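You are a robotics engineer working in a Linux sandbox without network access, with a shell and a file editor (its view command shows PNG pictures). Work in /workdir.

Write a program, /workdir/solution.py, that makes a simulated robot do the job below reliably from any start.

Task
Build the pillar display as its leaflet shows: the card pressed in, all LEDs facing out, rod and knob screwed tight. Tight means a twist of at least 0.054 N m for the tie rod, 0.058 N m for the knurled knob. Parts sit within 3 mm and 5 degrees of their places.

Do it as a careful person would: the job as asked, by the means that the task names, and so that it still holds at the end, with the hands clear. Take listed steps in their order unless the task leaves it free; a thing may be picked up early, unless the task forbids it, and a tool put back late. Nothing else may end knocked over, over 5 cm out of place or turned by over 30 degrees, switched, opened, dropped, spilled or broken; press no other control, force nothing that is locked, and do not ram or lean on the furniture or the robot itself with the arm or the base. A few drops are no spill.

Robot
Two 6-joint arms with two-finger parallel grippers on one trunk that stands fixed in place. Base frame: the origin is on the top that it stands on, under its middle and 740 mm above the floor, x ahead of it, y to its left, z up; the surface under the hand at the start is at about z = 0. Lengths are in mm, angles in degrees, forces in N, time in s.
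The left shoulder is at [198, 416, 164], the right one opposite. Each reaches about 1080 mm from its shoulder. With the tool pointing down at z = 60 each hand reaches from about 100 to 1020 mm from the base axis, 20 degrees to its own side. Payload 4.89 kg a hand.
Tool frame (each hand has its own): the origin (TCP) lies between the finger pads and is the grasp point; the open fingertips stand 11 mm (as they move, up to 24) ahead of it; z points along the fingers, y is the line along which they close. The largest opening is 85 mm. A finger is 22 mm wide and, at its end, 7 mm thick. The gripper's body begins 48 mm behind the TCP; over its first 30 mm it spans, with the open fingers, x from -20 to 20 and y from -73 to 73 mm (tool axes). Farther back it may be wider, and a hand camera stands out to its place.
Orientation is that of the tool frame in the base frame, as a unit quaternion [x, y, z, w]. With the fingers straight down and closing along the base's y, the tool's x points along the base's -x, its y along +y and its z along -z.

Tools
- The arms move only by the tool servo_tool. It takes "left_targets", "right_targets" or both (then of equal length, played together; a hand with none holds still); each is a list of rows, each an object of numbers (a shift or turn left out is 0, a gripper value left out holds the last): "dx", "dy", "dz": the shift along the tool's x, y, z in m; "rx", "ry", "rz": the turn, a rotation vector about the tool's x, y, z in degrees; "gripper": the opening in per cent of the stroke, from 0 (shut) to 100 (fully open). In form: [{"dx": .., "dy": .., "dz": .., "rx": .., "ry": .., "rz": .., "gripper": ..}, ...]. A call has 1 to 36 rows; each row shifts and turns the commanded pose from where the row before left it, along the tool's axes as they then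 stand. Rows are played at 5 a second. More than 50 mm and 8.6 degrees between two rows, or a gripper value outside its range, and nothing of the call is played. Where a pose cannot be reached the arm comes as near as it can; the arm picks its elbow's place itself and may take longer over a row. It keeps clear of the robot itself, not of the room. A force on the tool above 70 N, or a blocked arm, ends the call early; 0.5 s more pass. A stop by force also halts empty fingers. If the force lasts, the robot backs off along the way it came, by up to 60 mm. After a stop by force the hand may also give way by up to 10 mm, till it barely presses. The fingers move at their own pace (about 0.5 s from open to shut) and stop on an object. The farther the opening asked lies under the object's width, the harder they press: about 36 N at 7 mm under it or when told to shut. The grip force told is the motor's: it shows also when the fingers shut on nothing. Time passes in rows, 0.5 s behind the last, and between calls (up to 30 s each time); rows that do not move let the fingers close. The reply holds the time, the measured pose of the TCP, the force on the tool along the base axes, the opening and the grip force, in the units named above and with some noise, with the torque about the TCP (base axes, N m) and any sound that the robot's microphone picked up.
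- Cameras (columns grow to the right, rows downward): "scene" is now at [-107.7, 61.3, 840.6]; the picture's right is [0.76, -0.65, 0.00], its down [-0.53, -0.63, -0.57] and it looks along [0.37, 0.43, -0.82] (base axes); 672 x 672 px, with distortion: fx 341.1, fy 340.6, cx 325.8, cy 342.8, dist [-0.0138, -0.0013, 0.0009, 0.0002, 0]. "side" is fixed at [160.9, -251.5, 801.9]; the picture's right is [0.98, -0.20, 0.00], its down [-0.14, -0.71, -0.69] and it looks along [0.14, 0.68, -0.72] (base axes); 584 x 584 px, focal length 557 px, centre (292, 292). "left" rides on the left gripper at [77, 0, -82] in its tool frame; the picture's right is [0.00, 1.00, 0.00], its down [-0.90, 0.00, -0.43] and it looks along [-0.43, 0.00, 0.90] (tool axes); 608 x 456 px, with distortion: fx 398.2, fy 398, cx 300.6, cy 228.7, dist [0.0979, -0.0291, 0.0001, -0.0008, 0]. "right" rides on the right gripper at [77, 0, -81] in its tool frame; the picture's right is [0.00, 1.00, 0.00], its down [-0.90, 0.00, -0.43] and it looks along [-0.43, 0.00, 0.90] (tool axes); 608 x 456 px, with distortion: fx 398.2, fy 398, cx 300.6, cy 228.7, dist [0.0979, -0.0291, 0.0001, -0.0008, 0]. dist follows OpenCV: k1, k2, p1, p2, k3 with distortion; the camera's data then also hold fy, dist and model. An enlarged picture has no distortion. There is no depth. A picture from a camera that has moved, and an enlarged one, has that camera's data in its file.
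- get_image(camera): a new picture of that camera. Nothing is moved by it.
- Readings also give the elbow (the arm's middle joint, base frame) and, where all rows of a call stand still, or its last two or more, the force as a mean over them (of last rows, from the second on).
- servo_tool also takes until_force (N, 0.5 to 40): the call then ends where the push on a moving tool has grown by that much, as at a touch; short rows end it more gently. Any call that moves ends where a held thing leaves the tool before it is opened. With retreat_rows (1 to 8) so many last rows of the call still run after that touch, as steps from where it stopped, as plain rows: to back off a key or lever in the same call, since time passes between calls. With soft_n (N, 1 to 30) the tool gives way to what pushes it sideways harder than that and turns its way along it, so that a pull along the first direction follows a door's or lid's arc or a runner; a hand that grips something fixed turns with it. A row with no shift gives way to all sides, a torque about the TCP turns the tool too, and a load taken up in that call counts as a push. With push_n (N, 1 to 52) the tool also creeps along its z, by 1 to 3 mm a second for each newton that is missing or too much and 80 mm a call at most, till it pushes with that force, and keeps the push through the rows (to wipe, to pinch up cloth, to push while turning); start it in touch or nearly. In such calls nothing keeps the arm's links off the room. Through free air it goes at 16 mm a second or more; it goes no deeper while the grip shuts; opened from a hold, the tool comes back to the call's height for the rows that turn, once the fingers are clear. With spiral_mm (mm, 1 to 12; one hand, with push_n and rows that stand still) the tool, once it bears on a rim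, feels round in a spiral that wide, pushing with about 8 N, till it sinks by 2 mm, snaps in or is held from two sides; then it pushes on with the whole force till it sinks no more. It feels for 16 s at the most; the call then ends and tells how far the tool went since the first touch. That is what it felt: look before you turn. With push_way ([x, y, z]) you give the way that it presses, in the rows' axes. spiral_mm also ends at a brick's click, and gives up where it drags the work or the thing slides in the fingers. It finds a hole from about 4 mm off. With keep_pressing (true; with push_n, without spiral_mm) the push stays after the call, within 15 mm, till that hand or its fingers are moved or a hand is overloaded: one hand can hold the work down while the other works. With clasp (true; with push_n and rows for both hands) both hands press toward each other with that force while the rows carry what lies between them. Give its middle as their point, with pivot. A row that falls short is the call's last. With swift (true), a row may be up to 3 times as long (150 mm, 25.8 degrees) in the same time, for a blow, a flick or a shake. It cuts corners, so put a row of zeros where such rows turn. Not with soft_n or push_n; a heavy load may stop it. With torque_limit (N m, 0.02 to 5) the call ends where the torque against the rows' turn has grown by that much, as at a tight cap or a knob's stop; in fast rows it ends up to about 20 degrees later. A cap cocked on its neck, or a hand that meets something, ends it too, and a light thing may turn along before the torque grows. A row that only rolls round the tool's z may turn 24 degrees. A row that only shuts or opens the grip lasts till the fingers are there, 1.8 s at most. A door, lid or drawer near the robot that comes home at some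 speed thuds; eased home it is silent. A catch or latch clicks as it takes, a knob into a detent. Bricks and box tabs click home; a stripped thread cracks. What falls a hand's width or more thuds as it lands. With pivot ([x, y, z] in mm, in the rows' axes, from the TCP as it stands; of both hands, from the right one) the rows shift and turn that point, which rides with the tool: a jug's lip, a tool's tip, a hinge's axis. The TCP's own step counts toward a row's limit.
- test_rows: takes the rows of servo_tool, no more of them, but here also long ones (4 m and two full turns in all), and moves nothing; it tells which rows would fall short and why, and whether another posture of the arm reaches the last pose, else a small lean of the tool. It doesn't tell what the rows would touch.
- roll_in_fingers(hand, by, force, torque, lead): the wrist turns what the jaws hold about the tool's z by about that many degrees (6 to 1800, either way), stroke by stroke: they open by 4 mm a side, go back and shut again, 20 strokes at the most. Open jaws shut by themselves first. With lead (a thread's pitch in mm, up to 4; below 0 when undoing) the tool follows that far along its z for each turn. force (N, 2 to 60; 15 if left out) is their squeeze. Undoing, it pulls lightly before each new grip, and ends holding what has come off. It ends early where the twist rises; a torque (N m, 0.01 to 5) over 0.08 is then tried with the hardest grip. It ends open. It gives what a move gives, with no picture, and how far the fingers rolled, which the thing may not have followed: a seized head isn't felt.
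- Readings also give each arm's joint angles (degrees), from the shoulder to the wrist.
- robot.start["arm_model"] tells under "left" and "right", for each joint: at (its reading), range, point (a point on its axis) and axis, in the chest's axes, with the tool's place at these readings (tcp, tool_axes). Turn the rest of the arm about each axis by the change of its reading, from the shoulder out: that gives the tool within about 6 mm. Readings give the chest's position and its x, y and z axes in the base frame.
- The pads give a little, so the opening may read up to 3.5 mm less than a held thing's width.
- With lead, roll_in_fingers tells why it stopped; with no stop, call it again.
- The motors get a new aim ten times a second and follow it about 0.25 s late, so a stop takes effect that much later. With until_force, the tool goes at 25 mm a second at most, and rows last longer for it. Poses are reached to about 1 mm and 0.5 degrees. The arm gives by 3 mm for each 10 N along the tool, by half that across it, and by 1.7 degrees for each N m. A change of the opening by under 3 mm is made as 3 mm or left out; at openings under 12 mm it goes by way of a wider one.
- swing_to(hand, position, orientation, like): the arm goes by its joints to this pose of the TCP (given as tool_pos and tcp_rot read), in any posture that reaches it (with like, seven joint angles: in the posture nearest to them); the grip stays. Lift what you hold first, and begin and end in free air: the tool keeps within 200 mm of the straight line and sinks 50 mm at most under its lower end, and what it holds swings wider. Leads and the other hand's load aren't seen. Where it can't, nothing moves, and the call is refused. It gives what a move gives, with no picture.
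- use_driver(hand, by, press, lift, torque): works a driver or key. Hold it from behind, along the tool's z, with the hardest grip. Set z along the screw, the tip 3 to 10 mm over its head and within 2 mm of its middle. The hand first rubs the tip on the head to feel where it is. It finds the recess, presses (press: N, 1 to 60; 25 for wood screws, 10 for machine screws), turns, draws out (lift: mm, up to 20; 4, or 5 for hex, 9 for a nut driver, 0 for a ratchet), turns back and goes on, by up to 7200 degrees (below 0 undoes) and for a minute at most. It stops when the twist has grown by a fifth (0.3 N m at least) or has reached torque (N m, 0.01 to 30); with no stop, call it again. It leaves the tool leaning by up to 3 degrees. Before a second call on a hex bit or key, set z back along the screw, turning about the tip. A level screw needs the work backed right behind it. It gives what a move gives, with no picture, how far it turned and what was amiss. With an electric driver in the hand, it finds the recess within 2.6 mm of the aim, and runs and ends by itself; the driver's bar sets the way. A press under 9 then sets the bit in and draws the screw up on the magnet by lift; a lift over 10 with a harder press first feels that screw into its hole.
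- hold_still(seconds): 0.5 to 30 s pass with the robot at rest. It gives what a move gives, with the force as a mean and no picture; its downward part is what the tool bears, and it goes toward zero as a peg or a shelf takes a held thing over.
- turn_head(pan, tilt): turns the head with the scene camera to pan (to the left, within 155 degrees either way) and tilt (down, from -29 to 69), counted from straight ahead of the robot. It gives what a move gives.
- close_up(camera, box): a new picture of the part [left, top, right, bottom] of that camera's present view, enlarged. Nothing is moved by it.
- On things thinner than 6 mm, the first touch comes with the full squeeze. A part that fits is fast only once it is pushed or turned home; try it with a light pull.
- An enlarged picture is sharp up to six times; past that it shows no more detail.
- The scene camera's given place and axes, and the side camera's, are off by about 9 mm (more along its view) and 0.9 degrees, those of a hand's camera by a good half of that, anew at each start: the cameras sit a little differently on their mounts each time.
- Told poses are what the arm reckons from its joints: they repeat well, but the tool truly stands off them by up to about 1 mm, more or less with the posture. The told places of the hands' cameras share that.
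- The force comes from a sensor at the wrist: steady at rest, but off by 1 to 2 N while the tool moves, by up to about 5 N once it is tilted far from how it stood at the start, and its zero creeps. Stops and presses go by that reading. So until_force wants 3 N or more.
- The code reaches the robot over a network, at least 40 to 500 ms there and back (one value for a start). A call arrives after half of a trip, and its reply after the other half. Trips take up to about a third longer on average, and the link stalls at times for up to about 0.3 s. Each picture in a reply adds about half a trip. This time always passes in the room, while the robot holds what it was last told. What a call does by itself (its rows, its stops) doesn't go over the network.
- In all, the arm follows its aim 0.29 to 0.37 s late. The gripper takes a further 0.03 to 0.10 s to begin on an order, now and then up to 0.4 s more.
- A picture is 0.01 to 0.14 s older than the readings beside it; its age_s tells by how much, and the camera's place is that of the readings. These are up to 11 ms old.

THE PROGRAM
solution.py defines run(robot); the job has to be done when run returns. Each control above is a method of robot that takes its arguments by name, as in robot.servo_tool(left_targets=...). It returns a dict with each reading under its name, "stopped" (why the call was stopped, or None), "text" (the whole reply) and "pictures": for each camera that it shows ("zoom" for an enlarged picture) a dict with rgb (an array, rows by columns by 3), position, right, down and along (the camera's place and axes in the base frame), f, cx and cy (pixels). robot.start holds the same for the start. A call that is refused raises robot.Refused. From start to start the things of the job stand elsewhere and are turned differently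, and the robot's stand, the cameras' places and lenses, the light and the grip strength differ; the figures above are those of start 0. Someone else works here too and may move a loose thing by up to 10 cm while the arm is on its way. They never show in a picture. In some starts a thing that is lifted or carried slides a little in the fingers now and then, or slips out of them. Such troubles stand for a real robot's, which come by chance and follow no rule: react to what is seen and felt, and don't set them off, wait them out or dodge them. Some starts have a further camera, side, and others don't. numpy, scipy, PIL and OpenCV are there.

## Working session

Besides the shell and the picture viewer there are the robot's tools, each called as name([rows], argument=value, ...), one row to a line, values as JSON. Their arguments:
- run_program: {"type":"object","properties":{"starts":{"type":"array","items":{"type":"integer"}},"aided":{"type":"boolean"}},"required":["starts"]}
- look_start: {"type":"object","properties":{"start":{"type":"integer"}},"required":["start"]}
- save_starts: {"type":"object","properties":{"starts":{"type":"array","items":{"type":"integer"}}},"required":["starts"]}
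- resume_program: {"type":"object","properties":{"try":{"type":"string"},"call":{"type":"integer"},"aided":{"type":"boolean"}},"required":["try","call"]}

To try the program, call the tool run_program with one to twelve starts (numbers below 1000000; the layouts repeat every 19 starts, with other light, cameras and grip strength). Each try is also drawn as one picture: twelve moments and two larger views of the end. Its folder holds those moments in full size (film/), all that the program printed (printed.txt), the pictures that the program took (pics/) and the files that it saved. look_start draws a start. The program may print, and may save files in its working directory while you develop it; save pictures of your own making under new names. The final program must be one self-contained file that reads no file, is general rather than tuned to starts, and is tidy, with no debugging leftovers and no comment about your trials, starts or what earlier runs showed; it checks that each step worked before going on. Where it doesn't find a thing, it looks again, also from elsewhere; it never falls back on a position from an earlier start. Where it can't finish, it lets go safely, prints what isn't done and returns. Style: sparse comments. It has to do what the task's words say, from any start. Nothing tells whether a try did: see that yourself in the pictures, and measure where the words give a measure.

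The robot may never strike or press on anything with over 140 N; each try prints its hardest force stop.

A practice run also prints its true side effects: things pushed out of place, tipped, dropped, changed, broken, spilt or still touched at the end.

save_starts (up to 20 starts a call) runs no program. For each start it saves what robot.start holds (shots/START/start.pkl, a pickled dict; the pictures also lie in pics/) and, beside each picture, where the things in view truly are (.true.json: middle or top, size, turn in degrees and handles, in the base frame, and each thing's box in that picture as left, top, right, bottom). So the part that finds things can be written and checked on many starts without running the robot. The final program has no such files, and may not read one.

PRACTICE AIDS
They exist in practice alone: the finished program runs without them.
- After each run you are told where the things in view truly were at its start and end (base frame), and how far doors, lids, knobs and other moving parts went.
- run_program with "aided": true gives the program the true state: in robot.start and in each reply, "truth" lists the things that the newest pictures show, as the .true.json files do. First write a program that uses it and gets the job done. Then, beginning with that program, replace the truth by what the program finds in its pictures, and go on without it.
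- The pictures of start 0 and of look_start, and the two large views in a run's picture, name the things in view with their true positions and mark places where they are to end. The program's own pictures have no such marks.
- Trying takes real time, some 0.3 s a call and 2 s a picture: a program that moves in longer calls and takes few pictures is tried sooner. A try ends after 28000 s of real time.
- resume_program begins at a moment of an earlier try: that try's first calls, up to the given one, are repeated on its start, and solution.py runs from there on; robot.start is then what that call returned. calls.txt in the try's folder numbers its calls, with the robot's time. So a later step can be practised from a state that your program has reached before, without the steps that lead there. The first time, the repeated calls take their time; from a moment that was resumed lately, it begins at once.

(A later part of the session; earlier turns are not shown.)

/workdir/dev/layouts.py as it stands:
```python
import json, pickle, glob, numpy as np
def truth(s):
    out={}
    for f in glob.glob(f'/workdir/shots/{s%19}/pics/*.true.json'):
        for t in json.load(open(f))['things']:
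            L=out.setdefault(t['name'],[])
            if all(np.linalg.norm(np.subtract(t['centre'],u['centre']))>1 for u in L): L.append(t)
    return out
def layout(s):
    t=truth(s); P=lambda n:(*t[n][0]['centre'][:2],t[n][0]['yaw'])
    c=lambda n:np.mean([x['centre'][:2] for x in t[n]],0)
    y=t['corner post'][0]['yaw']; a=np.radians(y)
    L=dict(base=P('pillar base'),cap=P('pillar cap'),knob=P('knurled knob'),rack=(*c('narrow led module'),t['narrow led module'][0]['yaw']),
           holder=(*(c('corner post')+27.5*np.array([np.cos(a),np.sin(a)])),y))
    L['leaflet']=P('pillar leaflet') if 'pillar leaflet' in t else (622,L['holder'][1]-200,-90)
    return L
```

```bash
cd /workdir; sed -n 1,301p src/ee_stray.py
```

```text
# ---------------------------------------------------------------- finding a part that has fallen

# Long edges by which a part is hooked onto a line in space.
GUIDES = {
    'card': [((20, 0, 7), (20, 0, 59)), ((-20, 0, 59), (20, 0, 59))],
    'rod': [((r, 0, 7), (r, 0, 123)) for r in (3, 7, 12)],
    'post': [((7.5, y, 2), (7.5, y, 139)) for y in (7.5, 2.1)],
    'module': [((x, y, z), (x, y, 120 - z)) for x, y, z in ((29.4, -6.5, 0), (33, 0, 1.3), (24.5, 6.5, 2))]
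    + [((-29.4, -6.5, 120), (29.4, -6.5, 120)), ((-24.5, 6.5, 118), (24.5, 6.5, 118))],
    'cap': [((49.5, -49.5, z), (49.5, 49.5, z)) for z in (0, 12)],
}
# Colours on a part: where they are, and on which face along y (0 for any).
MARKS = {
    'card': [('blue', lattice((-16.5, 16.5), (0,), (14, 35, 55)), 0), ('blue', lattice((0,), (0,), (18, 27)), 0),
             ('brass', lattice((-8, 8), (0,), (3.5,)), 0), ('light', lattice((-7, 7), (0,), (43,)), 0)],
    'rod': [('brass', lattice((0,), (0,), range(12, 120, 15)), 0), ('grey', lattice((0,), (0,), range(132, 155, 5)), 0)],
    'post': [],
    'module': [('green', lattice((-20, 0, 20), (6.5,), (6, 33, 60, 87, 114)), 1),
               ('grey', lattice((-24, 0, 24), (-6.5,), (6, 33, 60, 87, 114)), -1)],
    'cap': [('red', lattice((-42, 0, 42), (-42, 42), (6,)), 0)],
    'knob': [],
}
# The things that may show each colour.
WEARERS = {'grey': tuple(SHAPES), 'red': ('cap', 'rod'), 'blue': ('card',), 'green': ('module',), 'brass': ('card', 'rod')}


def placed(poses, points):
    return np.einsum('nij,kj->nki', poses[:, :3, :3], points) + poses[:, None, :3, 3]


def segments(view):
    """The straight edges in a picture, each as the rays to its two ends."""
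    r, g, b = np.log(np.float32(view.rgb) + 15).transpose(2, 0, 1)
    images = (33 * (r + g + b) - 290, 128 + 110 * (r - g), 128 + 110 * (b - g))
    found = [cv2.createLineSegmentDetector().detect(np.clip(image, 0, 255).astype(np.uint8))[0] for image in images]
    uv = np.concatenate([f.reshape(-1, 2, 2) for f in found if f is not None] or [np.zeros((0, 2, 2))])
    return view.rays(uv[norm(uv[:, 1] - uv[:, 0]) > 16])


def frame_on(a, b):
    """A frame midway between two points, with z along them."""
    T, z = shift(*(a + b) / 2), unit(b - a)
    x = unit(np.cross(z, (0.13, 0.57, 0.81)))
    T[:3, :3] = np.c_[x, np.cross(z, x), z]
    return T


def hooked(kind, line):
    """Poses of a part that lay one of its long edges along the line."""
    rolls, poses = np.array([turn(z=a) for a in range(0, 360, 5 if kind in ('card', 'module', 'cap') else 20)]), []
    for guide in np.array(GUIDES[kind], float):
        spare = (norm(guide[1] - guide[0]) - norm(line[1] - line[0])) / 2
        for ends, along in itertools.product((line, line[::-1]), (0,) if spare < 3 else (-spare, spare)):
            poses += [frame_on(*ends) @ shift(z=along) @ rolls @ inv(frame_on(*guide))] if spare > -6 else []
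    return np.concatenate(poses or [np.zeros((0, 4, 4))])


def covered(view, solids, margin=0.0):
    """The pixels that the boxes of some solids cover."""
    mask = np.zeros(view.rgb.shape[:2], np.uint8)
    for T, boxes in solids:
        for b in boxes + [[-margin], [margin]]:
            uv = np.clip(view.project(apply(T, lattice(*b.T))), -9000, 9000)
            cv2.fillConvexPoly(mask, cv2.convexHull(uv.astype(np.int32)), 1)
    return mask > 0


def oddness(view, things, screens):
    """How far each pixel has a colour that neither the mat nor anything known in that direction has."""
    odd = sum(colours(view)[colour] * ~covered(view, [t.solid for t in things if t.kind in kinds], 3)
              for colour, kinds in WEARERS.items())
    rows, columns = (np.linspace(6, n - 8, n // 8) for n in odd.shape)
    rays, eye = view.rays(lattice(rows, columns, (0,))[:, 1::-1]), view.T[:3, 3]
    clear = view.visible(eye - rays * eye[2] / np.minimum(rays[:, 2:], -0.1), screens).reshape(len(rows), -1)
    return np.minimum(odd, 1) * cv2.resize(cv2.erode(np.float32(clear), np.ones((3, 3))), odd.shape[::-1])


def odd_dark(view, things):
    """How dark each pixel is, leaving out what is known to be dark."""
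    dark = colours(view)['dark']
    known = np.zeros(dark.shape, bool)
    for thing in sorted(things, key=lambda t: t.corners()[:, 2].max()):
        known[covered(view, [(thing.T, thing.shape.bounds[None])])] = thing.kind in ('base', 'module', 'post')
    return dark * ~known


def without_leds(view, point):
    """The view with the bright dots of a module near the point wiped out."""
    size = 2 * round(0.9 * view.f / norm(view.T[:3, 3] - point)) + 1
    rgb = cv2.morphologyEx(view.rgb, cv2.MORPH_OPEN, np.ones((size, size)))
    return View(rgb, view.f, view.centre, view.told, view.arm, view.screens, view.balls)


def hole_shows(views, T):
    """Above 0 if the knob's end at the origin of T shows the black of its thread, below 0 if it is seen to be plain."""
    points, total = apply(T, [(0, 0, 0)] + [a for a, _ in circle(7.5, 0, n=8)]), 0.0
    for view in views:
        facing = unit(view.T[:3, 3] - T[:3, 3]) @ -T[:3, 2]
        if facing > 0.1 and view.visible(points, []).all():
            middle, *ring = np.log(view.colour(points).mean(1))
            total += facing * np.clip(np.median(ring) - middle - 0.25, -0.25, 0.25)
    return total


def thread_shows(views, T, screens):
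    """How plainly the long thread of the rod at pose T stands out from what is on both sides of it."""
    points, total = apply(T, lattice((0,), (0,), range(135, 155, 2))), 0.0
    for view in views:
        aside = 5.5 * unit(np.cross(T[:3, 2], points[0] - view.T[:3, 3]))
        middle, left, right = (np.log(view.colour(points + side * aside)) for side in (0, 1, -1))
        contrast = np.minimum(norm(middle - left), norm(middle - right))
        total += (np.minimum(contrast, 0.3) * view.visible(points, screens)).mean()
    return total


class Hunt:
    """The search for a part round a place, in pictures from several sides."""

    def __init__(self, views, part, place, things, screens):
        self.part, self.kind, self.shape, self.place, self.things = part, part.kind, part.shape, place, things
        self.views = [without_leds(view, (*place, 10)) for view in views] if part.kind == 'module' else views
        self.odd = [odd_dark(v, things) if part.kind == 'knob' else oddness(v, things, screens) for v in self.views]
        self.screens = [(t.T, t.shape.screens) for t in things]

    def distances(self, points):
        return np.min([box_distances(points, *t.solid) for t in self.things], 0)

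    def edge_strength(self, points, tangents, blur):
        """How clearly edges through the points show, on the whole, in the views that take them in."""
        total = count = 0
        for view in self.views:
            uv = view.project(points)
            normals = unit(view.project(points + tangents) - uv)[..., ::-1] * (-1, 1)
            total, count = total + view.strength(uv, normals, blur) * view.inside(uv), count + view.inside(uv)
        return (total / (count + 0.5)).mean(-1)

    def lines(self):
        """Straight edges in space, each from a pair of pictures, that are short enough to be the part's."""
        rays, lines = [segments(view) for view in self.views], []
        for i, j in itertools.combinations(range(len(rays)), 2):
            a, b = self.views[i].T[:3, 3], self.views[j].T[:3, 3]
            planes = [unit(np.cross(rays[k][:, 0], rays[k][:, 1])) for k in (i, j)]
            p, q = np.nonzero(np.abs(planes[0] @ planes[1].T) < 0.98)
            ends = np.concatenate([
                eye + r * (((other - eye) @ n.T)[:, None] / (np.einsum('nkj,nj->nk', r, n) + 1e-12))[..., None]
                for eye, other, r, n in ((a, b, rays[i][p], planes[1][q]), (b, a, rays[j][q], planes[0][p]))], 1)
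            along = np.einsum('nkj,nj->nk', ends, unit(ends[:, 1] - ends[:, 0]))
            shared = np.minimum(along[:, 1], along[:, 2:].max(1)) - np.maximum(along[:, 0], along[:, 2:].min(1))
            ends, length = np.take_along_axis(ends, along.argsort(1)[:, [0, 3], None], 1), np.ptp(along, axis=1)
            lines.append(ends[(shared > 0.5 * length) & (length > 25) & (length < np.ptp(self.shape.bounds, axis=0).max() + 8)
                              & (ends[..., 2].min(1) > -5) & (ends[..., 2].max(1) < 230)
                              & (norm(ends.mean(1)[:, :2] - self.place) < 330)])
        return np.concatenate(lines)

    def odd_lines(self, count=50):
        """The clearest lines that belong to none of the things."""
        lines, chosen = self.lines(), []
        if not len(lines):
            return []
        points = lines[:, :1] + np.linspace(0.05, 0.95, 10)[:, None] * (lines[:, 1:] - lines[:, :1])
        score = self.edge_strength(points, unit(lines[:, 1:] - lines[:, :1]), 1.25)
        score *= np.sqrt(norm(lines[:, 1] - lines[:, 0])) * (self.distances(points) > 1.5).mean(1) ** 2
        for view, odd in zip(self.views, self.odd):
            own = np.max([colours(view)[mark[0]] for mark in MARKS[self.kind]] or [odd * 0 + 1], 0) * (0.6 + 0.4 * odd)
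            uv = view.project(points)
            score *= 0.5 + 0.5 * np.where(view.inside(uv), view.sample(cv2.dilate(own, np.ones((7, 7))), uv), 0.6).mean(1)
        while len(chosen) < count and score.any():
            chosen.append(lines[score.argmax()])
            score[np.minimum(norm(lines - chosen[-1]).max(1), norm(lines - chosen[-1][::-1]).max(1)) < 4] = 0
        return chosen

    def knob_outline(self, poses, margin):
        """For each pose, how well the knob's outline parts dark from what is not, from 0 to 1."""
        radius, half = 13.6, 8.5
        axis, middle = poses[:, None, :3, 2], placed(poses, [(0, 0, half)])
        angles, total, count = np.radians(np.arange(0, 360, 20)), 0, 0
        for view, dark in zip(self.views, self.odd):
            out = unit(np.cross(unit(middle - view.T[:3, 3]), np.c_[np.cos(angles), np.sin(angles)] @ view.T[:3, :2].T))
            along = (out * axis).sum(-1, keepdims=True)
            rim = middle + half * np.tanh(4 * along) * axis + radius * unit(out - along * axis)
            inner, outer, core = (view.sample(dark, view.project(points))
                                  for points in (rim - margin * out, rim + margin * out, (rim + middle) / 2))
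            seen = view.visible(middle[:, 0], self.screens)
            total, count = total + seen * np.maximum(inner - outer, 0).mean(1) * core.mean(1), count + seen
        return total / (count + 0.5)

    def knob_poses(self, count=5):
        """Likely poses of the knob, standing or lying, on the table and on top of the things."""
        def poses_at(spots, yaws):
            ways = [np.eye(4)] + [flat(0, 0, a, 13.6) @ turn(y=90) @ shift(z=-8.5) for a in yaws]
            poses = np.repeat(np.array(ways)[None], len(spots), 0)
            poses[..., :3, 3] += spots[:, None]
            return poses.reshape(-1, 4, 4)
        spots = lattice(*[np.arange(c - 300, c + 300, 4) for c in self.place], (0,))
        for thing in self.things:
            for low, high in thing.shape.boxes:
                over = (np.abs(apply(inv(thing.T), spots) - (low + high) / 2) < (high - low) / 2)[:, :2].all(1)
                spots = np.r_[spots, spots[over] * (1, 1, 0) * (spots[over, 2:] == 0) + (thing.T[2, 3] + high[2]) * UP]
        dark = sum(view.sample(odd, view.project(spots + 10 * UP)) for view, odd in zip(self.views, self.odd))
        spots, found = spots[dark > 1.3], []
        if len(spots):
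            score = self.knob_outline(poses_at(spots, (0, 60, 120)), 3.5).reshape(len(spots), -1).max(1)
            while len(found) < count and score.any():
                spot = spots[score.argmax()]
                poses = poses_at(spot + lattice(range(-5, 6), range(-5, 6), (0,)), range(0, 180, 15))
                found.append(poses[self.knob_outline(poses, 1.5).argmax()])
                score[norm(spots - spot) < 12] = 0
        return found

    def colour_score(self, poses, screens=None):
        """How far the part at each pose shows its colours where the screens don't hide it, from 0 to 1."""
        total, count = np.full(len(poses), 0.5 if MARKS[self.kind] else 1), np.ones(len(poses))
        for view, (colour, points, face) in itertools.product(self.views, MARKS[self.kind]):
            points = placed(poses, points)
            uv = view.project(points)
            facing = face * (unit(view.T[:3, 3] - poses[:, :3, 3]) * poses[:, :3, 1]).sum(1) >= 0.3 * abs(face)
            seen = view.inside(uv) & facing[:, None]
            if screens:
                seen &= view.visible(points.reshape(-1, 3), screens).reshape(seen.shape)
            total, count = total + (view.sample(colours(view)[colour], uv) * seen).sum(1), count + seen.sum(1)
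        return total / count

    def outline_score(self, T):
        """How far the part's outline at a pose holds something odd and no mat, with nothing odd round it."""
        sums = np.zeros((2, 3))
        for view, odd in zip(self.views, self.odd):
            band = covered(view, [(T, self.shape.boxes)], 5) & ~covered(view, [(T, self.shape.boxes)], 1.5)
            found = [(mask.sum() + 20, odd[mask].sum(), colours(view)['mat'][mask].sum())
                     for mask in (covered(view, [(T, self.shape.screens)]), band)]
            sums += np.array(found) * (norm(view.T[:3, 3] - T[:3, 3]) / view.f) ** 2
        (within, mat), (around, _) = sums[:, 1:] / sums[:, :1]
        mirrors = self.kind == 'post'
        return (0.5 + 0.5 * ramp(within, 0.02, 0.1 if mirrors else 0.2)) * ((1 - around) * (1 if mirrors else 1 - mat)) ** 1.5

    def resting(self, poses):
        """Which poses are borne by the table or a thing, and sunk into neither."""
        low, high = self.shape.bounds
        good = placed(poses, np.concatenate([lattice(*b.T) for b in self.shape.screens]))[..., 2].min(1) > -5
        core = placed(poses[good], lattice((0,), (0,), np.linspace(0.3, 0.7, 3) * high[2]))
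        skin = placed(poses[good], lattice(*np.linspace(low, high, 3).T))
        good[good] = (self.distances(core).max(1) > 0) & (np.minimum(self.distances(skin), skin[..., 2]).min(1) < 7)
        return good

    def likely_poses(self, count=24):
        """Poses that lay the part's edges along odd lines, the likeliest first."""
        poses = np.concatenate([hooked(self.kind, line) for line in self.odd_lines()] + [np.zeros((0, 4, 4))])
        poses, chosen = poses[self.resting(poses)], []
        if not len(poses):
            return []
        score = self.colour_score(poses)
        poses, score = poses[score >= 0.6 * score.max()], score[score >= 0.6 * score.max()]
        edges = [(a, b, round(norm(b - a) / 14 + 0.3)) for a, b in self.shape.edges]
        spots = np.array([(a + (b - a) * (k + 0.5) / n, unit(b - a)) for a, b, n in edges for k in range(n)])
        if len(spots):
            score *= np.concatenate([
                self.edge_strength(placed(some, spots[:, 0]), placed(some, spots[:, 1]) - some[:, None, :3, 3], 1.5)
                for some in np.array_split(poses, len(poses) // 2000 + 1)])
        marks = placed(poses, lattice((0,), (self.shape.bounds[1, 1] * (self.kind == 'module'),), (0, self.shape.height)))
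        while len(chosen) < count and score.any():
            chosen.append(poses[score.argmax()])
            score[norm(marks - marks[score.argmax()]).max(1) < 6] = 0
        return chosen

    def fitted(self, T, sigma, stages):
        """Fits the part near pose T to all the views; gives how well it shows, from 0 to 1, and the pose."""
        ghost = Thing(self.kind, T)
        for reaches in stages:
            middle = ghost.T @ shift(z=self.shape.height / 2)
            matches = [Match(v, [ghost], middle if sigma[2] else shift(*middle[:3, 3]), self.things) for v in self.views]
            refine(matches, sigma, reaches)
            ghost.local = max(matches, key=lambda m: len(m.points)).change @ ghost.T
        T, support = ghost.T, sum(m.fits.sum() for m in matches) / (sum(len(m.fits) for m in matches) + 30)
        if self.kind == 'rod':
            T = max((T, T @ shift(z=130.1) @ turn(y=180)), key=lambda way: thread_shows(self.views, way, self.screens))
        if self.kind == 'knob':
            score = 0.85 * self.knob_outline(T[None], 1.5)[0] + 0.3 * support
            T = max((T, T @ end_for_end(ghost)), key=lambda way: hole_shows(self.views, way))
        else:
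            score = support * (0.4 + 0.6 * self.colour_score(T[None], self.screens)[0]) * self.outline_score(T)
        return score * self.resting(T[None])[0], T

    def settle(self, T, rough=True):
        """The best fit near pose T; a part that seems to lie nearly flat on the table most likely lies quite flat."""
        stages = ((4, 3, 2), (1.8, 1.0, 0.6))
        if self.kind == 'knob':
            return self.fitted(T, (1, 1, 1, 1, 1, 0), stages[1:])
        score, T = self.fitted(T, (4, 4, 4, 4, 4, 0 if self.shape.rounds else 8), stages[not rough:])
        laid = laid_flat(self.part, T)
        if misfit(Thing(self.kind, T), laid) < 6:
            flat_score, laid = self.fitted(laid, (3, 3, 0, 0, 0, 3), stages[not rough:])
            if flat_score > 0.8 * score:
                return max(score, flat_score), laid
        return score, T

    def candidates(self, seeds):
        """The poses in which the views may show the part, as (score, pose), the best first."""
        poses = list(seeds) + (self.knob_poses() if self.kind == 'knob' else self.likely_poses())
        return sorted(map(self.settle, poses), key=lambda f: -f[0])
```

```bash
cd /workdir; cat dev/sim.py
```

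```text
"""Kinematic stand-in: exact arms, oracle sight.  usage: sim.py first last [kind] [v]"""
import sys,glob,pickle,time,traceback,os; sys.path.insert(0,'/workdir/dev')
from layouts import layout
exec(compile(''.join(open(p).read() for p in sorted(glob.glob('/workdir/src/*.py'))),'src','exec'))
np.set_printoptions(precision=0,suppress=True,linewidth=170); cv2.setNumThreads(1)
Spy=lambda r:r; trace=errs=truth=lambda *a,**k:None
LOG=[]; VERB='v' in sys.argv; D=np.array([57.3,1,1,57.3,57.3,57.3])
def note(*a,**k):
    if a[0].split()[0] in('choose','trouble','nudge','SIM','room'):
        LOG.append(' '.join(map(str,a)))
        if VERB: print('  ',f'{time.process_time():.0f}',LOG[-1],flush=True)
say=print
def print(*a,**k):
    if not(a and str(a[0]).startswith('Trying')): say(*a,**k)
class Robot:
    class Refused(Exception): pass
    def __init__(s,n):
        s.start=pickle.load(open(f'/workdir/shots/{n}/start.pkl','rb')); s.T={}; s.op={}; s.width=0; s.rows=0
        for h in('left','right'):
            s.T[h]=shift(*s.start[h+'_tool_pos']); s.T[h][:3,:3]=Rotation.from_quat(s.start[h+'_tcp_rot']).as_matrix(); s.op[h]=85
    def reply(s,stopped=None):
        r={'stopped':stopped,'time_s':0}
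        for h,T in s.T.items(): r.update({h+'_tool_pos':T[:3,3],h+'_tcp_rot':Rotation.from_matrix(T[:3,:3]).as_quat(),h+'_gripper_width':s.op[h],h+'_wrist_force':[0,0,0]})
        return r
    def servo_tool(s,left_targets=None,right_targets=None,**o):
        h='left' if left_targets else 'right'
        for r in left_targets or right_targets:
            s.rows+=1; s.T[h]=s.T[h]@twist(np.array([r.get(k,0) for k in('dx','dy','dz','rx','ry','rz')])*(1e3,1e3,1e3,1,1,1))
            if 'gripper' in r: s.op[h]=r['gripper']*0.852 or s.width
        return s.reply()
class Fit:
    def __init__(s,v,T): s.view,s.T,s.fits=v,T,np.ones(5)
    def support(s): return 1.0
ROOM={0:((0,0),(30,5)),6:((15,-1),(0,0)),8:((59,12),(0,0)),10:((15,-1),(0,0)),11:((45,-6),(0,0)),12:((15,-1),(0,0)),15:((73,18),(23,19))}
def scenario(seed,kind=None):
    global bare_mat,candidates
    rng=np.random.default_rng(seed); n=int(rng.integers(19)); L=layout(n); robot=Robot(n); job=Job(robot); rig,w,sight,p=job.rig,job.world,job.sight,job.planner
    k=int(rng.choice([i for i,o in enumerate(ORDER) if kind in(None,o)],p=None)); kind=ORDER[k]
    for name,t in sight.kit.items(): sight.admit(t,flat(*L[name]))
    sight.sought={}; sight.unchecked=set(); lx,ly,lyaw=L['leaflet']; sight.ends=(lx+120,max(L['holder'][1]+320,700),-1200)
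    leaf=flat(lx,ly,lyaw+90)@shift(-97); w.fence(leaf,sight.ends); sight.fence=lambda:0
    r,b=ROOM.get(n,((0,0),(0,0))); job.rack.local=shift(*r)@job.rack.local; base=job.base; base.local=shift(*b)@base.local
    main=min(w.arms,key=lambda a:norm(a.foot-base.T[:3,3])); main.calibrated=True
    for _ in range(k):
        kk=job.todo.pop(0); o=p.next_move(kk,base) if kk=='module' else None
        t=o.part if o else [t for t in w.things if t.kind==kk and t.parent is not base][0]; t.attach(base,o.target if o else base.T@p.open_seats(t,base)[1][0])
    def bare_mat(views,region,cell=5):
        plan=Plan.__new__(Plan); xs,ys=(np.arange(a,b,cell) for a,b in region); plan.points=np.stack(np.broadcast_arrays(xs[None],ys[:,None],0.0),-1); P=plan.points
        mat=(P[...,0]>-40)&(P[...,0]<sight.ends[0])&(P[...,1]<sight.ends[1])&(box_distances(P,leaf,[np.array([(0,-215,-5),(200,215,5)])])>0)
        for a in w.arms: mat&=norm(P-a.foot)>85
        return plan,mat*1.0,None
    S=dict(true=None,dropped=False)
    sight.hunt=lambda *a:type("H",(),dict(candidates=lambda s,x:[(0.7,S["true"])]))()
    rig.picture=lambda arm,*a,**k:rig.view(arm,arm.T)
    sight.fit=lambda v,t,*a:Fit(v,t.T); sight.find_eye=lambda *a:True; sight.pinpoint=lambda *a:0; sight.in_hand=lambda *a:0; sight.follow=lambda *a:0
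    sight.seated=lambda *a:True; job.tighten=lambda o:True
    close_on,nudge,lose,insert,move,feel=job.close_on,job.nudge,job.lose,job.insert,rig.move,rig.feel
    def close2(o,h): robot.width=o.grasp.width; close_on(o,h); robot.width=0
    def lose2(part):
        if part.kind==kind and S['dropped'] is True: 
            S['true']=part.T
            if part.kind not in('cap','knob') and abs(part.T[2,2])<0.8:
                T=laid_flat(part,part.T); P=apply(T,lattice(*np.linspace(*part.shape.bounds,7).T))
                if min(box_distances(P,A,b).min() for A,b in w.solids([part]))>-1: S['true']=T
        S['dropped']=True; lose(part)
    def feel2(arm,goal,force=6.0,step=4.0,slack=0.0):
        if arm.shut and arm.held is None and step==3: move(arm,raised(goal,8)); return True
        return feel(arm,goal,force,step,slack)
    def feel_in(o):
        if rng.random()<0.12: move(o.arm,raised(o.target@inv(o.part.local),o.stroke)); note('SIM jam'); raise (Slid if rng.random()<0.6 else Trouble)('jam')
        move(o.arm,o.target@inv(o.part.local))
    def fall(part):
        for _ in range(2000):
            xy=part.T[:2,3]+rng.normal(0,55,2); u=S.setdefault('u',rng.random()); rests=lying(part); T=flat(*xy,rng.uniform(0,360))@rests[rng.integers(len(rests))]; how='flat'
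            if kind=='cap' or kind=='knob' and u>0.3: T=flat(*xy,rng.uniform(0,360))@(end_for_end(part) if u>0.88 else np.eye(4)); how='up'
            elif u<0.3 and kind!='knob':
                T=flat(*xy,rng.uniform(0,360))@turn(x=rng.uniform(12,45))@turn(z=rng.choice([0,90,180,270]))@rests[rng.integers(len(rests))]; how='lean'
                T=raised(T,-apply(T,lattice(*part.shape.bounds.T))[:,2].min())
            P=apply(T,lattice(*np.linspace(*part.shape.bounds,7).T)); d=np.min([box_distances(P,A,b) for A,b in w.solids([part])],0)
            if d.min()>0 and min(norm(xy-a.foot[:2]) for a in w.arms)>130 and xy[0]>0 and (how!='lean' or d.min()<2 and P[d.argmin(),2]>P[:,2].mean()): break
        note('SIM drop',kind,how,xy,f'd{d.min():.0f}'); return T
    def move2(arm,poses,*a,**k):
        P=np.array(poses).reshape(-1,4,4)
        if not S['dropped'] and arm.held and len(P)>4 and norm(P[-1,:2,3]-arm.T[:2,3])>60:
            move(arm,P[:rng.integers(1,len(P)+1)],*a,**k); S['true']=fall(arm.held); S['dropped']=1; raise Dropped('sim')
        return move(arm,poses,*a,**k)
    job.close_on,job.lose,job.feel_in,rig.move,rig.feel=close2,lose2,feel_in,move2,feel2
    job.holds=lambda o:False
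    return job,n,k,kind
def play(seed,kind=None):
    LOG.clear(); t0=time.process_time(); job,n,k,kind=scenario(seed,kind); goal=max(len(job.todo)-2,0); out='ok'
    try:
        for _ in range(14):
            if len(job.todo)<=goal: break
            job.persist(job.step)
            if time.process_time()-t0>400: raise Trouble('too slow')
        else: out='FAIL loop'
    except Trouble as t: out=f'FAIL {t}'
    except Exception: out='CRASH '+traceback.format_exc()[-600:]
    T=[l[8:] for l in LOG if l.startswith('trouble') and 'sim' not in l and 'jam' not in l]
    say(seed,f'L{n} k{k}',*[l[9:] for l in LOG if l.startswith('SIM drop')],out,f'{time.process_time()-t0:.0f}s',f'steps {sum(l.startswith("choose") for l in LOG)}',{t:T.count(t) for t in T} or '',flush=True)
    return job
if __name__=='__main__':
    kind=next((a for a in sys.argv[3:] if a in ORDER),None)
    for seed in range(int(sys.argv[1]),int(sys.argv[2])): play(seed,kind)
```

```bash
cd /workdir; export OMP_NUM_THREADS=1 OPENBLAS_NUM_THREADS=1; grep -v " ok " /tmp/sim1.txt | cut -c1-200; (timeout 400 python3 dev/sim.py 65 66 v > /tmp/s1.txt 2>&1; timeout 100 python3 dev/sim.py 56 57 v >> /tmp/s1.txt 2>&1 )& timeout 500 python3 dev/sim.py 113 114 v | cut -c1-170; wait; cut -c1-170 /tmp/s1.txt
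```

```text
56 L6 k8 module flat [449. 401.] d5 FAIL the fallen module was not found 52s steps 1 {'the module could not be taken where it lay': 9}
65 L3 k0 card lean [187. 334.] d1 FAIL loop 69s steps 6 {'the card could not be taken where it lay': 3}
85 L13 k0 card flat [289.  20.] d9 FAIL loop 24s steps 6 {'the card could not be taken where it lay': 3}
96 L15 k8 module flat [220. 458.] d6 FAIL the fallen module was not found 39s steps 1 {'the module could not be taken where it lay': 9}
100 L14 k10 cap up [ 235. -259.] d39 FAIL loop 102s steps 1 {'the cap could not be taken where it lay': 13}
113 L5 k0 card flat [322.  52.] d4 FAIL loop 27s steps 6 {'the card could not be taken where it lay': 3}
126 L5 k0 card lean [327.  29.] d1 FAIL loop 27s steps 6 {'the card could not be taken where it lay': 3}
127 L9 k0 card flat [474. 269.] d14 FAIL loop 23s steps 7 {'the card could not be taken where it lay': 2}
   0 choose card right 3.8 base [ 0. 17. 36.] 7 22
   1 SIM drop card flat [322.  52.] d4
   1 trouble sim
   4 nudge card [-85.   0.] [-0. -0.  0. -0.  0.  0.] [-85.  -0.  -3.] [0. 0. 0.] 1
   4 trouble the card could not be taken where it lay
   5 choose card right 17.4 base [ 0. 17. 36.] 40 35
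   8 choose card right 0.0 base [ 0. 17. 36.] 7 0
   9 choose card right 0.0 base [ 0. 17. 36.] 7 0
   13 nudge card [-122.   44.] [ 0.  0.  0.  0. -0.  0.] [-122.   44.   -3.] [0. 0. 0.] 1
   13 trouble the card could not be taken where it lay
   14 choose card right 0.0 base [ 0. 17. 36.] 7 0
   18 nudge card [-100.   84.] [ 0.  0.  0.  0. -0.  0.] [-100.   84.   -3.] [0. 0. 0.] 1
   18 trouble the card could not be taken where it lay
   19 choose card right 0.0 base [ 0. 17. 36.] 7 0
113 L5 k0 card flat [322.  52.] d4 FAIL loop 20s steps 6 {'the card could not be taken where it lay': 3}
   0 choose card right 10.4 base [ 0. 17. 36.] 7 22
   2 SIM drop card lean [187. 334.] d1
   2 trouble sim
   11 nudge card [65. 55.] [ 0. -0. -0. -0.  0. -0.] [65. 55. -2.] [0. 0. 0.] 1
   11 trouble the card could not be taken where it lay
   13 choose card left 44.4 base [ 0. 17. 36.] 40 65
   14 SIM jam
   14 trouble jam
   17 choose card right 25.5 base [ 0. 17. 36.] 40 55
   23 choose card right 0.3 base [ 0. 17. 36.] 7 8
   28 choose card right 0.3 base [ 0. 17. 36.] 7 8
   34 nudge card [-130.    0.] [ 0. -0.  0.  0.  0. -0.] [-130.   -0.   -3.] [0. 0. 0.] 1
   34 trouble the card could not be taken where it lay
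   37 choose card right 0.2 base [ 0. 17. 36.] 7 0
   43 nudge card [-122.  -44.] [ 0.  0.  0.  0. -0. -0.] [-122.  -44.   -3.] [0. 0. 0.] 1
   43 trouble the card could not be taken where it lay
65 L3 k0 card lean [187. 334.] d1 FAIL loop 49s steps 6 {'the card could not be taken where it lay': 3}
   1 choose module left 8.4 base [-38.   0.  34.] 13 22
   1 SIM drop module flat [449. 401.] d5
   1 trouble sim
   4 trouble the module could not be taken where it lay
   7 trouble the module could not be taken where it lay
   10 trouble the module could not be taken where it lay
   13 trouble the module could not be taken where it lay
   15 trouble the module could not be taken where it lay
   18 trouble the module could not be taken where it lay
   21 trouble the module could not be taken where it lay
   25 trouble the module could not be taken where it lay
   30 trouble the module could not be taken where it lay
56 L6 k8 module flat [449. 401.] d5 FAIL the fallen module was not found 35s steps 1 {'the module could not be taken where it lay': 9}
```

```bash
cd /workdir; export OMP_NUM_THREADS=1 OPENBLAS_NUM_THREADS=1; sed -i 's/    job.holds=lambda o:False/    job.holds=lambda o:False; job.card_home=True/' dev/sim.py; cat /tmp/t3.py; sed -n 70,231p src/b_arm.py
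```

```text
import sys; sys.path.insert(0,'/workdir/dev')
from draw import *
ims=[]
for seed in map(int,sys.argv[1:]):
    job,n,k,kind=scenario(seed); rig,w,p=job.rig,job.world,job.planner
    try: job.step()
    except Trouble: pass
    job.step(); part=[t for t in w.things if t.kind==kind and t.parent is None][0]; t0=time.time()
    picks=p.all_picks(part); drags=list(p.fingertip_drags(part,[]))
    say(seed,kind,part.T[:3,3],'astray',part.astray,'picks',len(picks),[(a.name,g.width,round(c)) for c,a,g in picks[:4]],'drags',len(drags),[d[2] for d in drags[:3]],'swing',[np.degrees(w.swing(a)) for a in w.arms],f'{time.time()-t0:.0f}s')
    V=part.views; part.views=[1]; im=panel(w,'top',size=450,span=800,centre=(*part.T[:2,3],0)); cv2.putText(im,str(seed),(5,20),0,0.7,(0,0,0)); ims.append(im)
while len(ims)%4: ims.append(ims[0]*0)
cv2.imwrite('/tmp/a.png',np.vstack([np.hstack(ims[i:i+4]) for i in range(0,len(ims),4)]))
    def config(self, T):
        x, z = T[..., :3, 0], T[..., :3, 2]
        w = T[..., :3, 3] - self.TOOL * z - self.foot
        reach = np.sqrt(np.maximum(w[..., 0] ** 2 + w[..., 1] ** 2 - self.ASIDE ** 2, 0))
        heading = np.arctan2(w[..., 1], w[..., 0]) - self.side * np.arctan2(self.ASIDE, reach)
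        heading = (heading + math.pi) % (2 * math.pi) - math.pi
        ahead, left, _, _ = self.axes(heading, heading)
        pitch = np.arctan2(-(z * ahead).sum(-1), -z[..., 2])
        link = self.axes(heading, pitch)[2]
        lean = np.arcsin(np.clip((z * left).sum(-1), -1, 1))
        roll = np.arctan2((x * np.cross(z, link)).sum(-1), -(x * link).sum(-1))
        return np.stack([heading, reach, w[..., 2], pitch, lean, roll], -1)

    def pose(self, c):
        heading, reach, height, pitch, lean, roll = np.moveaxis(c, -1, 0)
        ahead, left, link, down = self.axes(heading, pitch)
        z = np.cos(lean)[..., None] * down + np.sin(lean)[..., None] * left
        x = np.sin(roll)[..., None] * np.cross(z, link) - np.cos(roll)[..., None] * link
        T = np.zeros(heading.shape + (4, 4))
        T[..., :3, 0], T[..., :3, 1], T[..., :3, 2], T[..., 3, 3] = x, np.cross(z, x), z, 1
        T[..., :3, 3] = (self.foot + reach[..., None] * ahead + self.side * self.ASIDE * left
                         + height[..., None] * UP + self.TOOL * z)
        return T

    def links(self, T):
        """For poses T: the room left to the joints' limits, and the links as balls."""
        heading, reach, height, pitch, lean, roll = np.moveaxis(self.config(T), -1, 0)
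        ahead, left, link, _ = self.axes(heading, pitch)
        inward = self.side * left
        a, h = reach - self.WRIST * np.cos(pitch), height + self.WRIST * np.sin(pitch) - self.SHOULDER
        span = np.maximum(np.hypot(a, h), 40)
        lift = np.arctan2(a, h) - np.arccos(
            np.clip((span ** 2 + self.UPPER ** 2 - self.FORE ** 2) / (2 * span * self.UPPER), -1, 1))
        room = np.minimum.reduce([
            span - 162, 800 - span, reach - 50, 3 * (166 - np.degrees(np.abs(heading))),
            3 * (168 - np.degrees(np.abs(roll))), 3 * (np.degrees(lift) + 88), 3 * (66 - np.degrees(np.abs(lean)))])
        shoulder = self.foot + self.SHOULDER * UP
        elbow = shoulder + self.UPPER * (np.sin(lift)[:, None] * ahead + np.cos(lift)[:, None] * UP)
        wrist = shoulder + a[:, None] * ahead + h[:, None] * UP
        hand, z = T[:, :3, 3] - self.TOOL * T[:, :3, 2], T[:, :3, 2]
        balls = [(shoulder + s * inward, 64) for s in self.HOUSING]
        balls += [(shoulder + f * (elbow - shoulder) + 138 * inward, 60) for f in np.linspace(0.1, 0.9, 7)]
        balls += [(elbow + s * inward, 72) for s in (7, 80, 150)]
        balls += [(elbow + f * (wrist - elbow) + 7 * inward, 54) for f in np.linspace(0.15, 0.9, 6)]
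        balls += [(wrist + s * inward, 54) for s in (-15, 60, 130)]
        balls += [(wrist + self.ASIDE * inward - 25 * link, 54), (hand - 50 * link, 54),
                  (hand - 20 * z, 54), (hand + 45 * z, 50)]
        return room, np.stack([np.c_[p, np.full(len(p), r)] for p, r in balls], 1)

    def carried(self, T, balls):
        """Balls given in the tool frame, at poses T."""
        points = np.einsum('nij,kj->nki', T[:, :3, :3], balls[:, :3]) + T[:, None, :3, 3]
        return np.concatenate([points, np.broadcast_to(balls[:, 3:], points.shape[:2] + (1,))], -1)

    def body(self, T, opening):
        """The hand as a few large balls, with the margin that the robot keeps to itself."""
        hand = [(0, 0, -80, 44), (0, 0, -120, 54), (83, 0, -96, 35), (-44, 0, -102, 41)]
        for s in (-1, 1):
            hand += [(0, s * (opening / 2 + 7), 8, 29), (0, s * (opening / 2 + 18), -28, 32),
                     (0, s * (50 + opening / 8), -62, 34)]
        return self.carried(T, np.array(hand))

    def bulk(self, T):
        """The whole arm as large balls, with what it holds."""
        balls = [self.links(T)[1], self.body(T, 85)]
        if self.held:
            *half, top = self.held.shape.bounds[1]
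            axis = apply(self.held.local, lattice((0,), (0,), np.linspace(0, top, 4)))
            balls.append(self.carried(T, np.c_[axis, np.full(4, norm(half) + 10)]))
        return np.concatenate(balls, 1)

    def collar_gaps(self, balls):
        """For each pose, the least gap between the balls and the wide part of the first joint, just over the table."""
        d = np.stack([norm(balls[..., :2] - self.foot[:2]) - 99, np.abs(balls[..., 2] - 77) - 39], -1)
        return (norm(np.maximum(d, 0)) + np.minimum(d.max(-1), 0) - balls[..., 3]).min(1)


def ball_gaps(a, b):
    """The least gap between balls a (poses, balls, 4) and balls b, for each pose."""
    d = norm(a[:, :, None, :3] - b[..., None, :, :3]) - a[:, :, None, 3] - b[..., None, :, 3]
    return d.min((1, 2))


def walls(ends):
    far, left, right = ends
    return [(np.eye(4), np.array([b], float)) for b in (
        [(far - 10, -3000, 0), (3000, 3000, 3000)], [(-3000, left + 20, 0), (3000, 3000, 3000)],
        [(-3000, -3000, 0), (3000, right - 20, 3000)])]


class World:
    """What stands where, and how much room an arm has among it."""

    def __init__(self, arms):
        self.arms, self.things, self.fixed, self.margin = arms, [], [], 0.0
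        self.shunned = {arm: [] for arm in arms}  # poses that an arm has failed to get to

    def other(self, arm):
        return self.arms[arm is self.arms[0]]

    def fence(self, leaflet, ends):
        """Takes in the walls, the leaflet and whatever stands beyond the kit on either side."""
        ys = [t.T[1, 3] for t in self.things] + [leaflet[1, 3]]
        spans = [(-228, 228), (-3000, min(ys) - leaflet[1, 3] - 260), (max(ys) - leaflet[1, 3] + 260, 3000)]
        self.fixed = [(leaflet @ turn(y=35), np.array([[(0, a, -10), (60, b, 40)], [(-14, a, 40), (60, b, 345)]]))
                      for a, b in spans]
        self.fixed += [(leaflet, np.array([[(120, a, 0), (200, b, 170)]], float)) for a, b in spans[:1]]
        self.fixed += [(np.eye(4), np.array([b], float)) for b in (
            [(150, -3000, 0), (3000, min(ys) - 200, 75)], [(150, max(ys) + 200, 0), (3000, 3000, 75)])]
        self.fixed += walls(ends)

    def on(self, parent, kind=None):
        return [t for t in self.things if t.parent is parent and kind in (None, t.kind)]

    def solids(self, ignore=()):
        loose = [t for t in self.things if not isinstance(t.parent, Arm) and t not in ignore]
        return [t.solid for t in loose] + self.fixed

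    def ball_room(self, balls, ignore=(), cap=40.0):
        room = np.minimum((balls[..., 2] - balls[..., 3]).min(-1) + 1, cap)
        for T, boxes in self.solids(ignore):
            corners = apply(T, lattice(*zip(boxes[:, 0].min(0), boxes[:, 1].max(0))))
            reach = balls[..., 3:] + cap
            near = ((balls[..., :3] > corners.min(0) - reach) & (balls[..., :3] < corners.max(0) + reach)).all(-1)
            if near.any():
                picked = balls[near]
                np.minimum.at(room, np.nonzero(near)[0], box_distances(picked[:, :3], T, boxes) - picked[:, 3])
        return room

    def room(self, arm, poses, opening, ignore=(), load=None):
        """The least free distance at each pose; below zero it is out of reach or touches something."""
        T = np.array(poses).reshape(-1, 4, 4)
        room, links = arm.links(T)
        whole = np.concatenate([links, arm.body(T, opening)], 1)
        columns = np.concatenate([a.column for a in self.arms])
        shoulder = 0.6 * links[:, 1:2] + 0.4 * links[:, 2:3] + (0, 0, 0, 10)
        upper = np.concatenate([links[:, :10] - (0, 0, 0, 6), shoulder], 1)
        room = np.minimum.reduce([room, ball_gaps(whole[:, 22:], upper),
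                                  ball_gaps(whole[:, 13:], columns), ball_gaps(whole[:, 3:], MAST)]) - self.margin
        live = room > -5
        if live.any():
            hand = hand_balls(opening) if load is None else np.concatenate([hand_balls(opening), load])
            hand = arm.carried(T[live], hand)
            room[live] = np.minimum.reduce([room[live], self.ball_room(links[live], ignore),
                                            self.ball_room(hand, ignore, 20.0),
                                            *(a.collar_gaps(hand) for a in self.arms)])
            if load is not None:
                robot = np.concatenate([links[live, :10], np.tile(arm.column, (live.sum(), 1, 1))], 1)
                room[live] = np.minimum(room[live], ball_gaps(hand[:, -len(load):], robot) - 6)
        return room

    def swing(self, arm, ignore=()):
        """The headings that the arm can turn to before its shoulder sweeps into something."""
        now = arm.config(arm.T)[0]
        headings = now + np.radians(np.arange(-200, 201))
        inward = arm.side * arm.axes(headings, headings)[1]
        balls = [np.c_[arm.foot + arm.SHOULDER * UP + s * inward, np.full(len(inward), 64)] for s in arm.HOUSING]
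        room = self.ball_room(np.stack(balls, 1), ignore) - self.margin / 2
        tight = room < min(room[200], 1) - 0.01
        above, below = np.nonzero(tight[200:])[0], np.nonzero(tight[200::-1])[0]
        return (headings[201 - below[0]] if len(below) else -math.pi,
                headings[199 + above[0]] if len(above) else math.pi)
```

```bash
cd /workdir; export OMP_NUM_THREADS=1 OPENBLAS_NUM_THREADS=1; timeout 500 python3 /tmp/t3.py 56 96 22 53
```

```text
56 module [489. 446.   6.] astray True picks 0 [] drags 0 [] swing [array([-180.,  180.]), array([-180.,  180.])] 2s
96 module [185. 408.   6.] astray True picks 0 [] drags 0 [] swing [array([-180.,  116.]), array([-180.,  180.])] 1s
22 post [90. 67.  7.] astray True picks 0 [] drags 0 [] swing [array([-180.,   53.]), array([-180.,  180.])] 1s
53 card [128.  57.  14.] astray True picks 0 [] drags 0 [] swing [array([-180.,   28.]), array([-180.,  180.])] 1s
```

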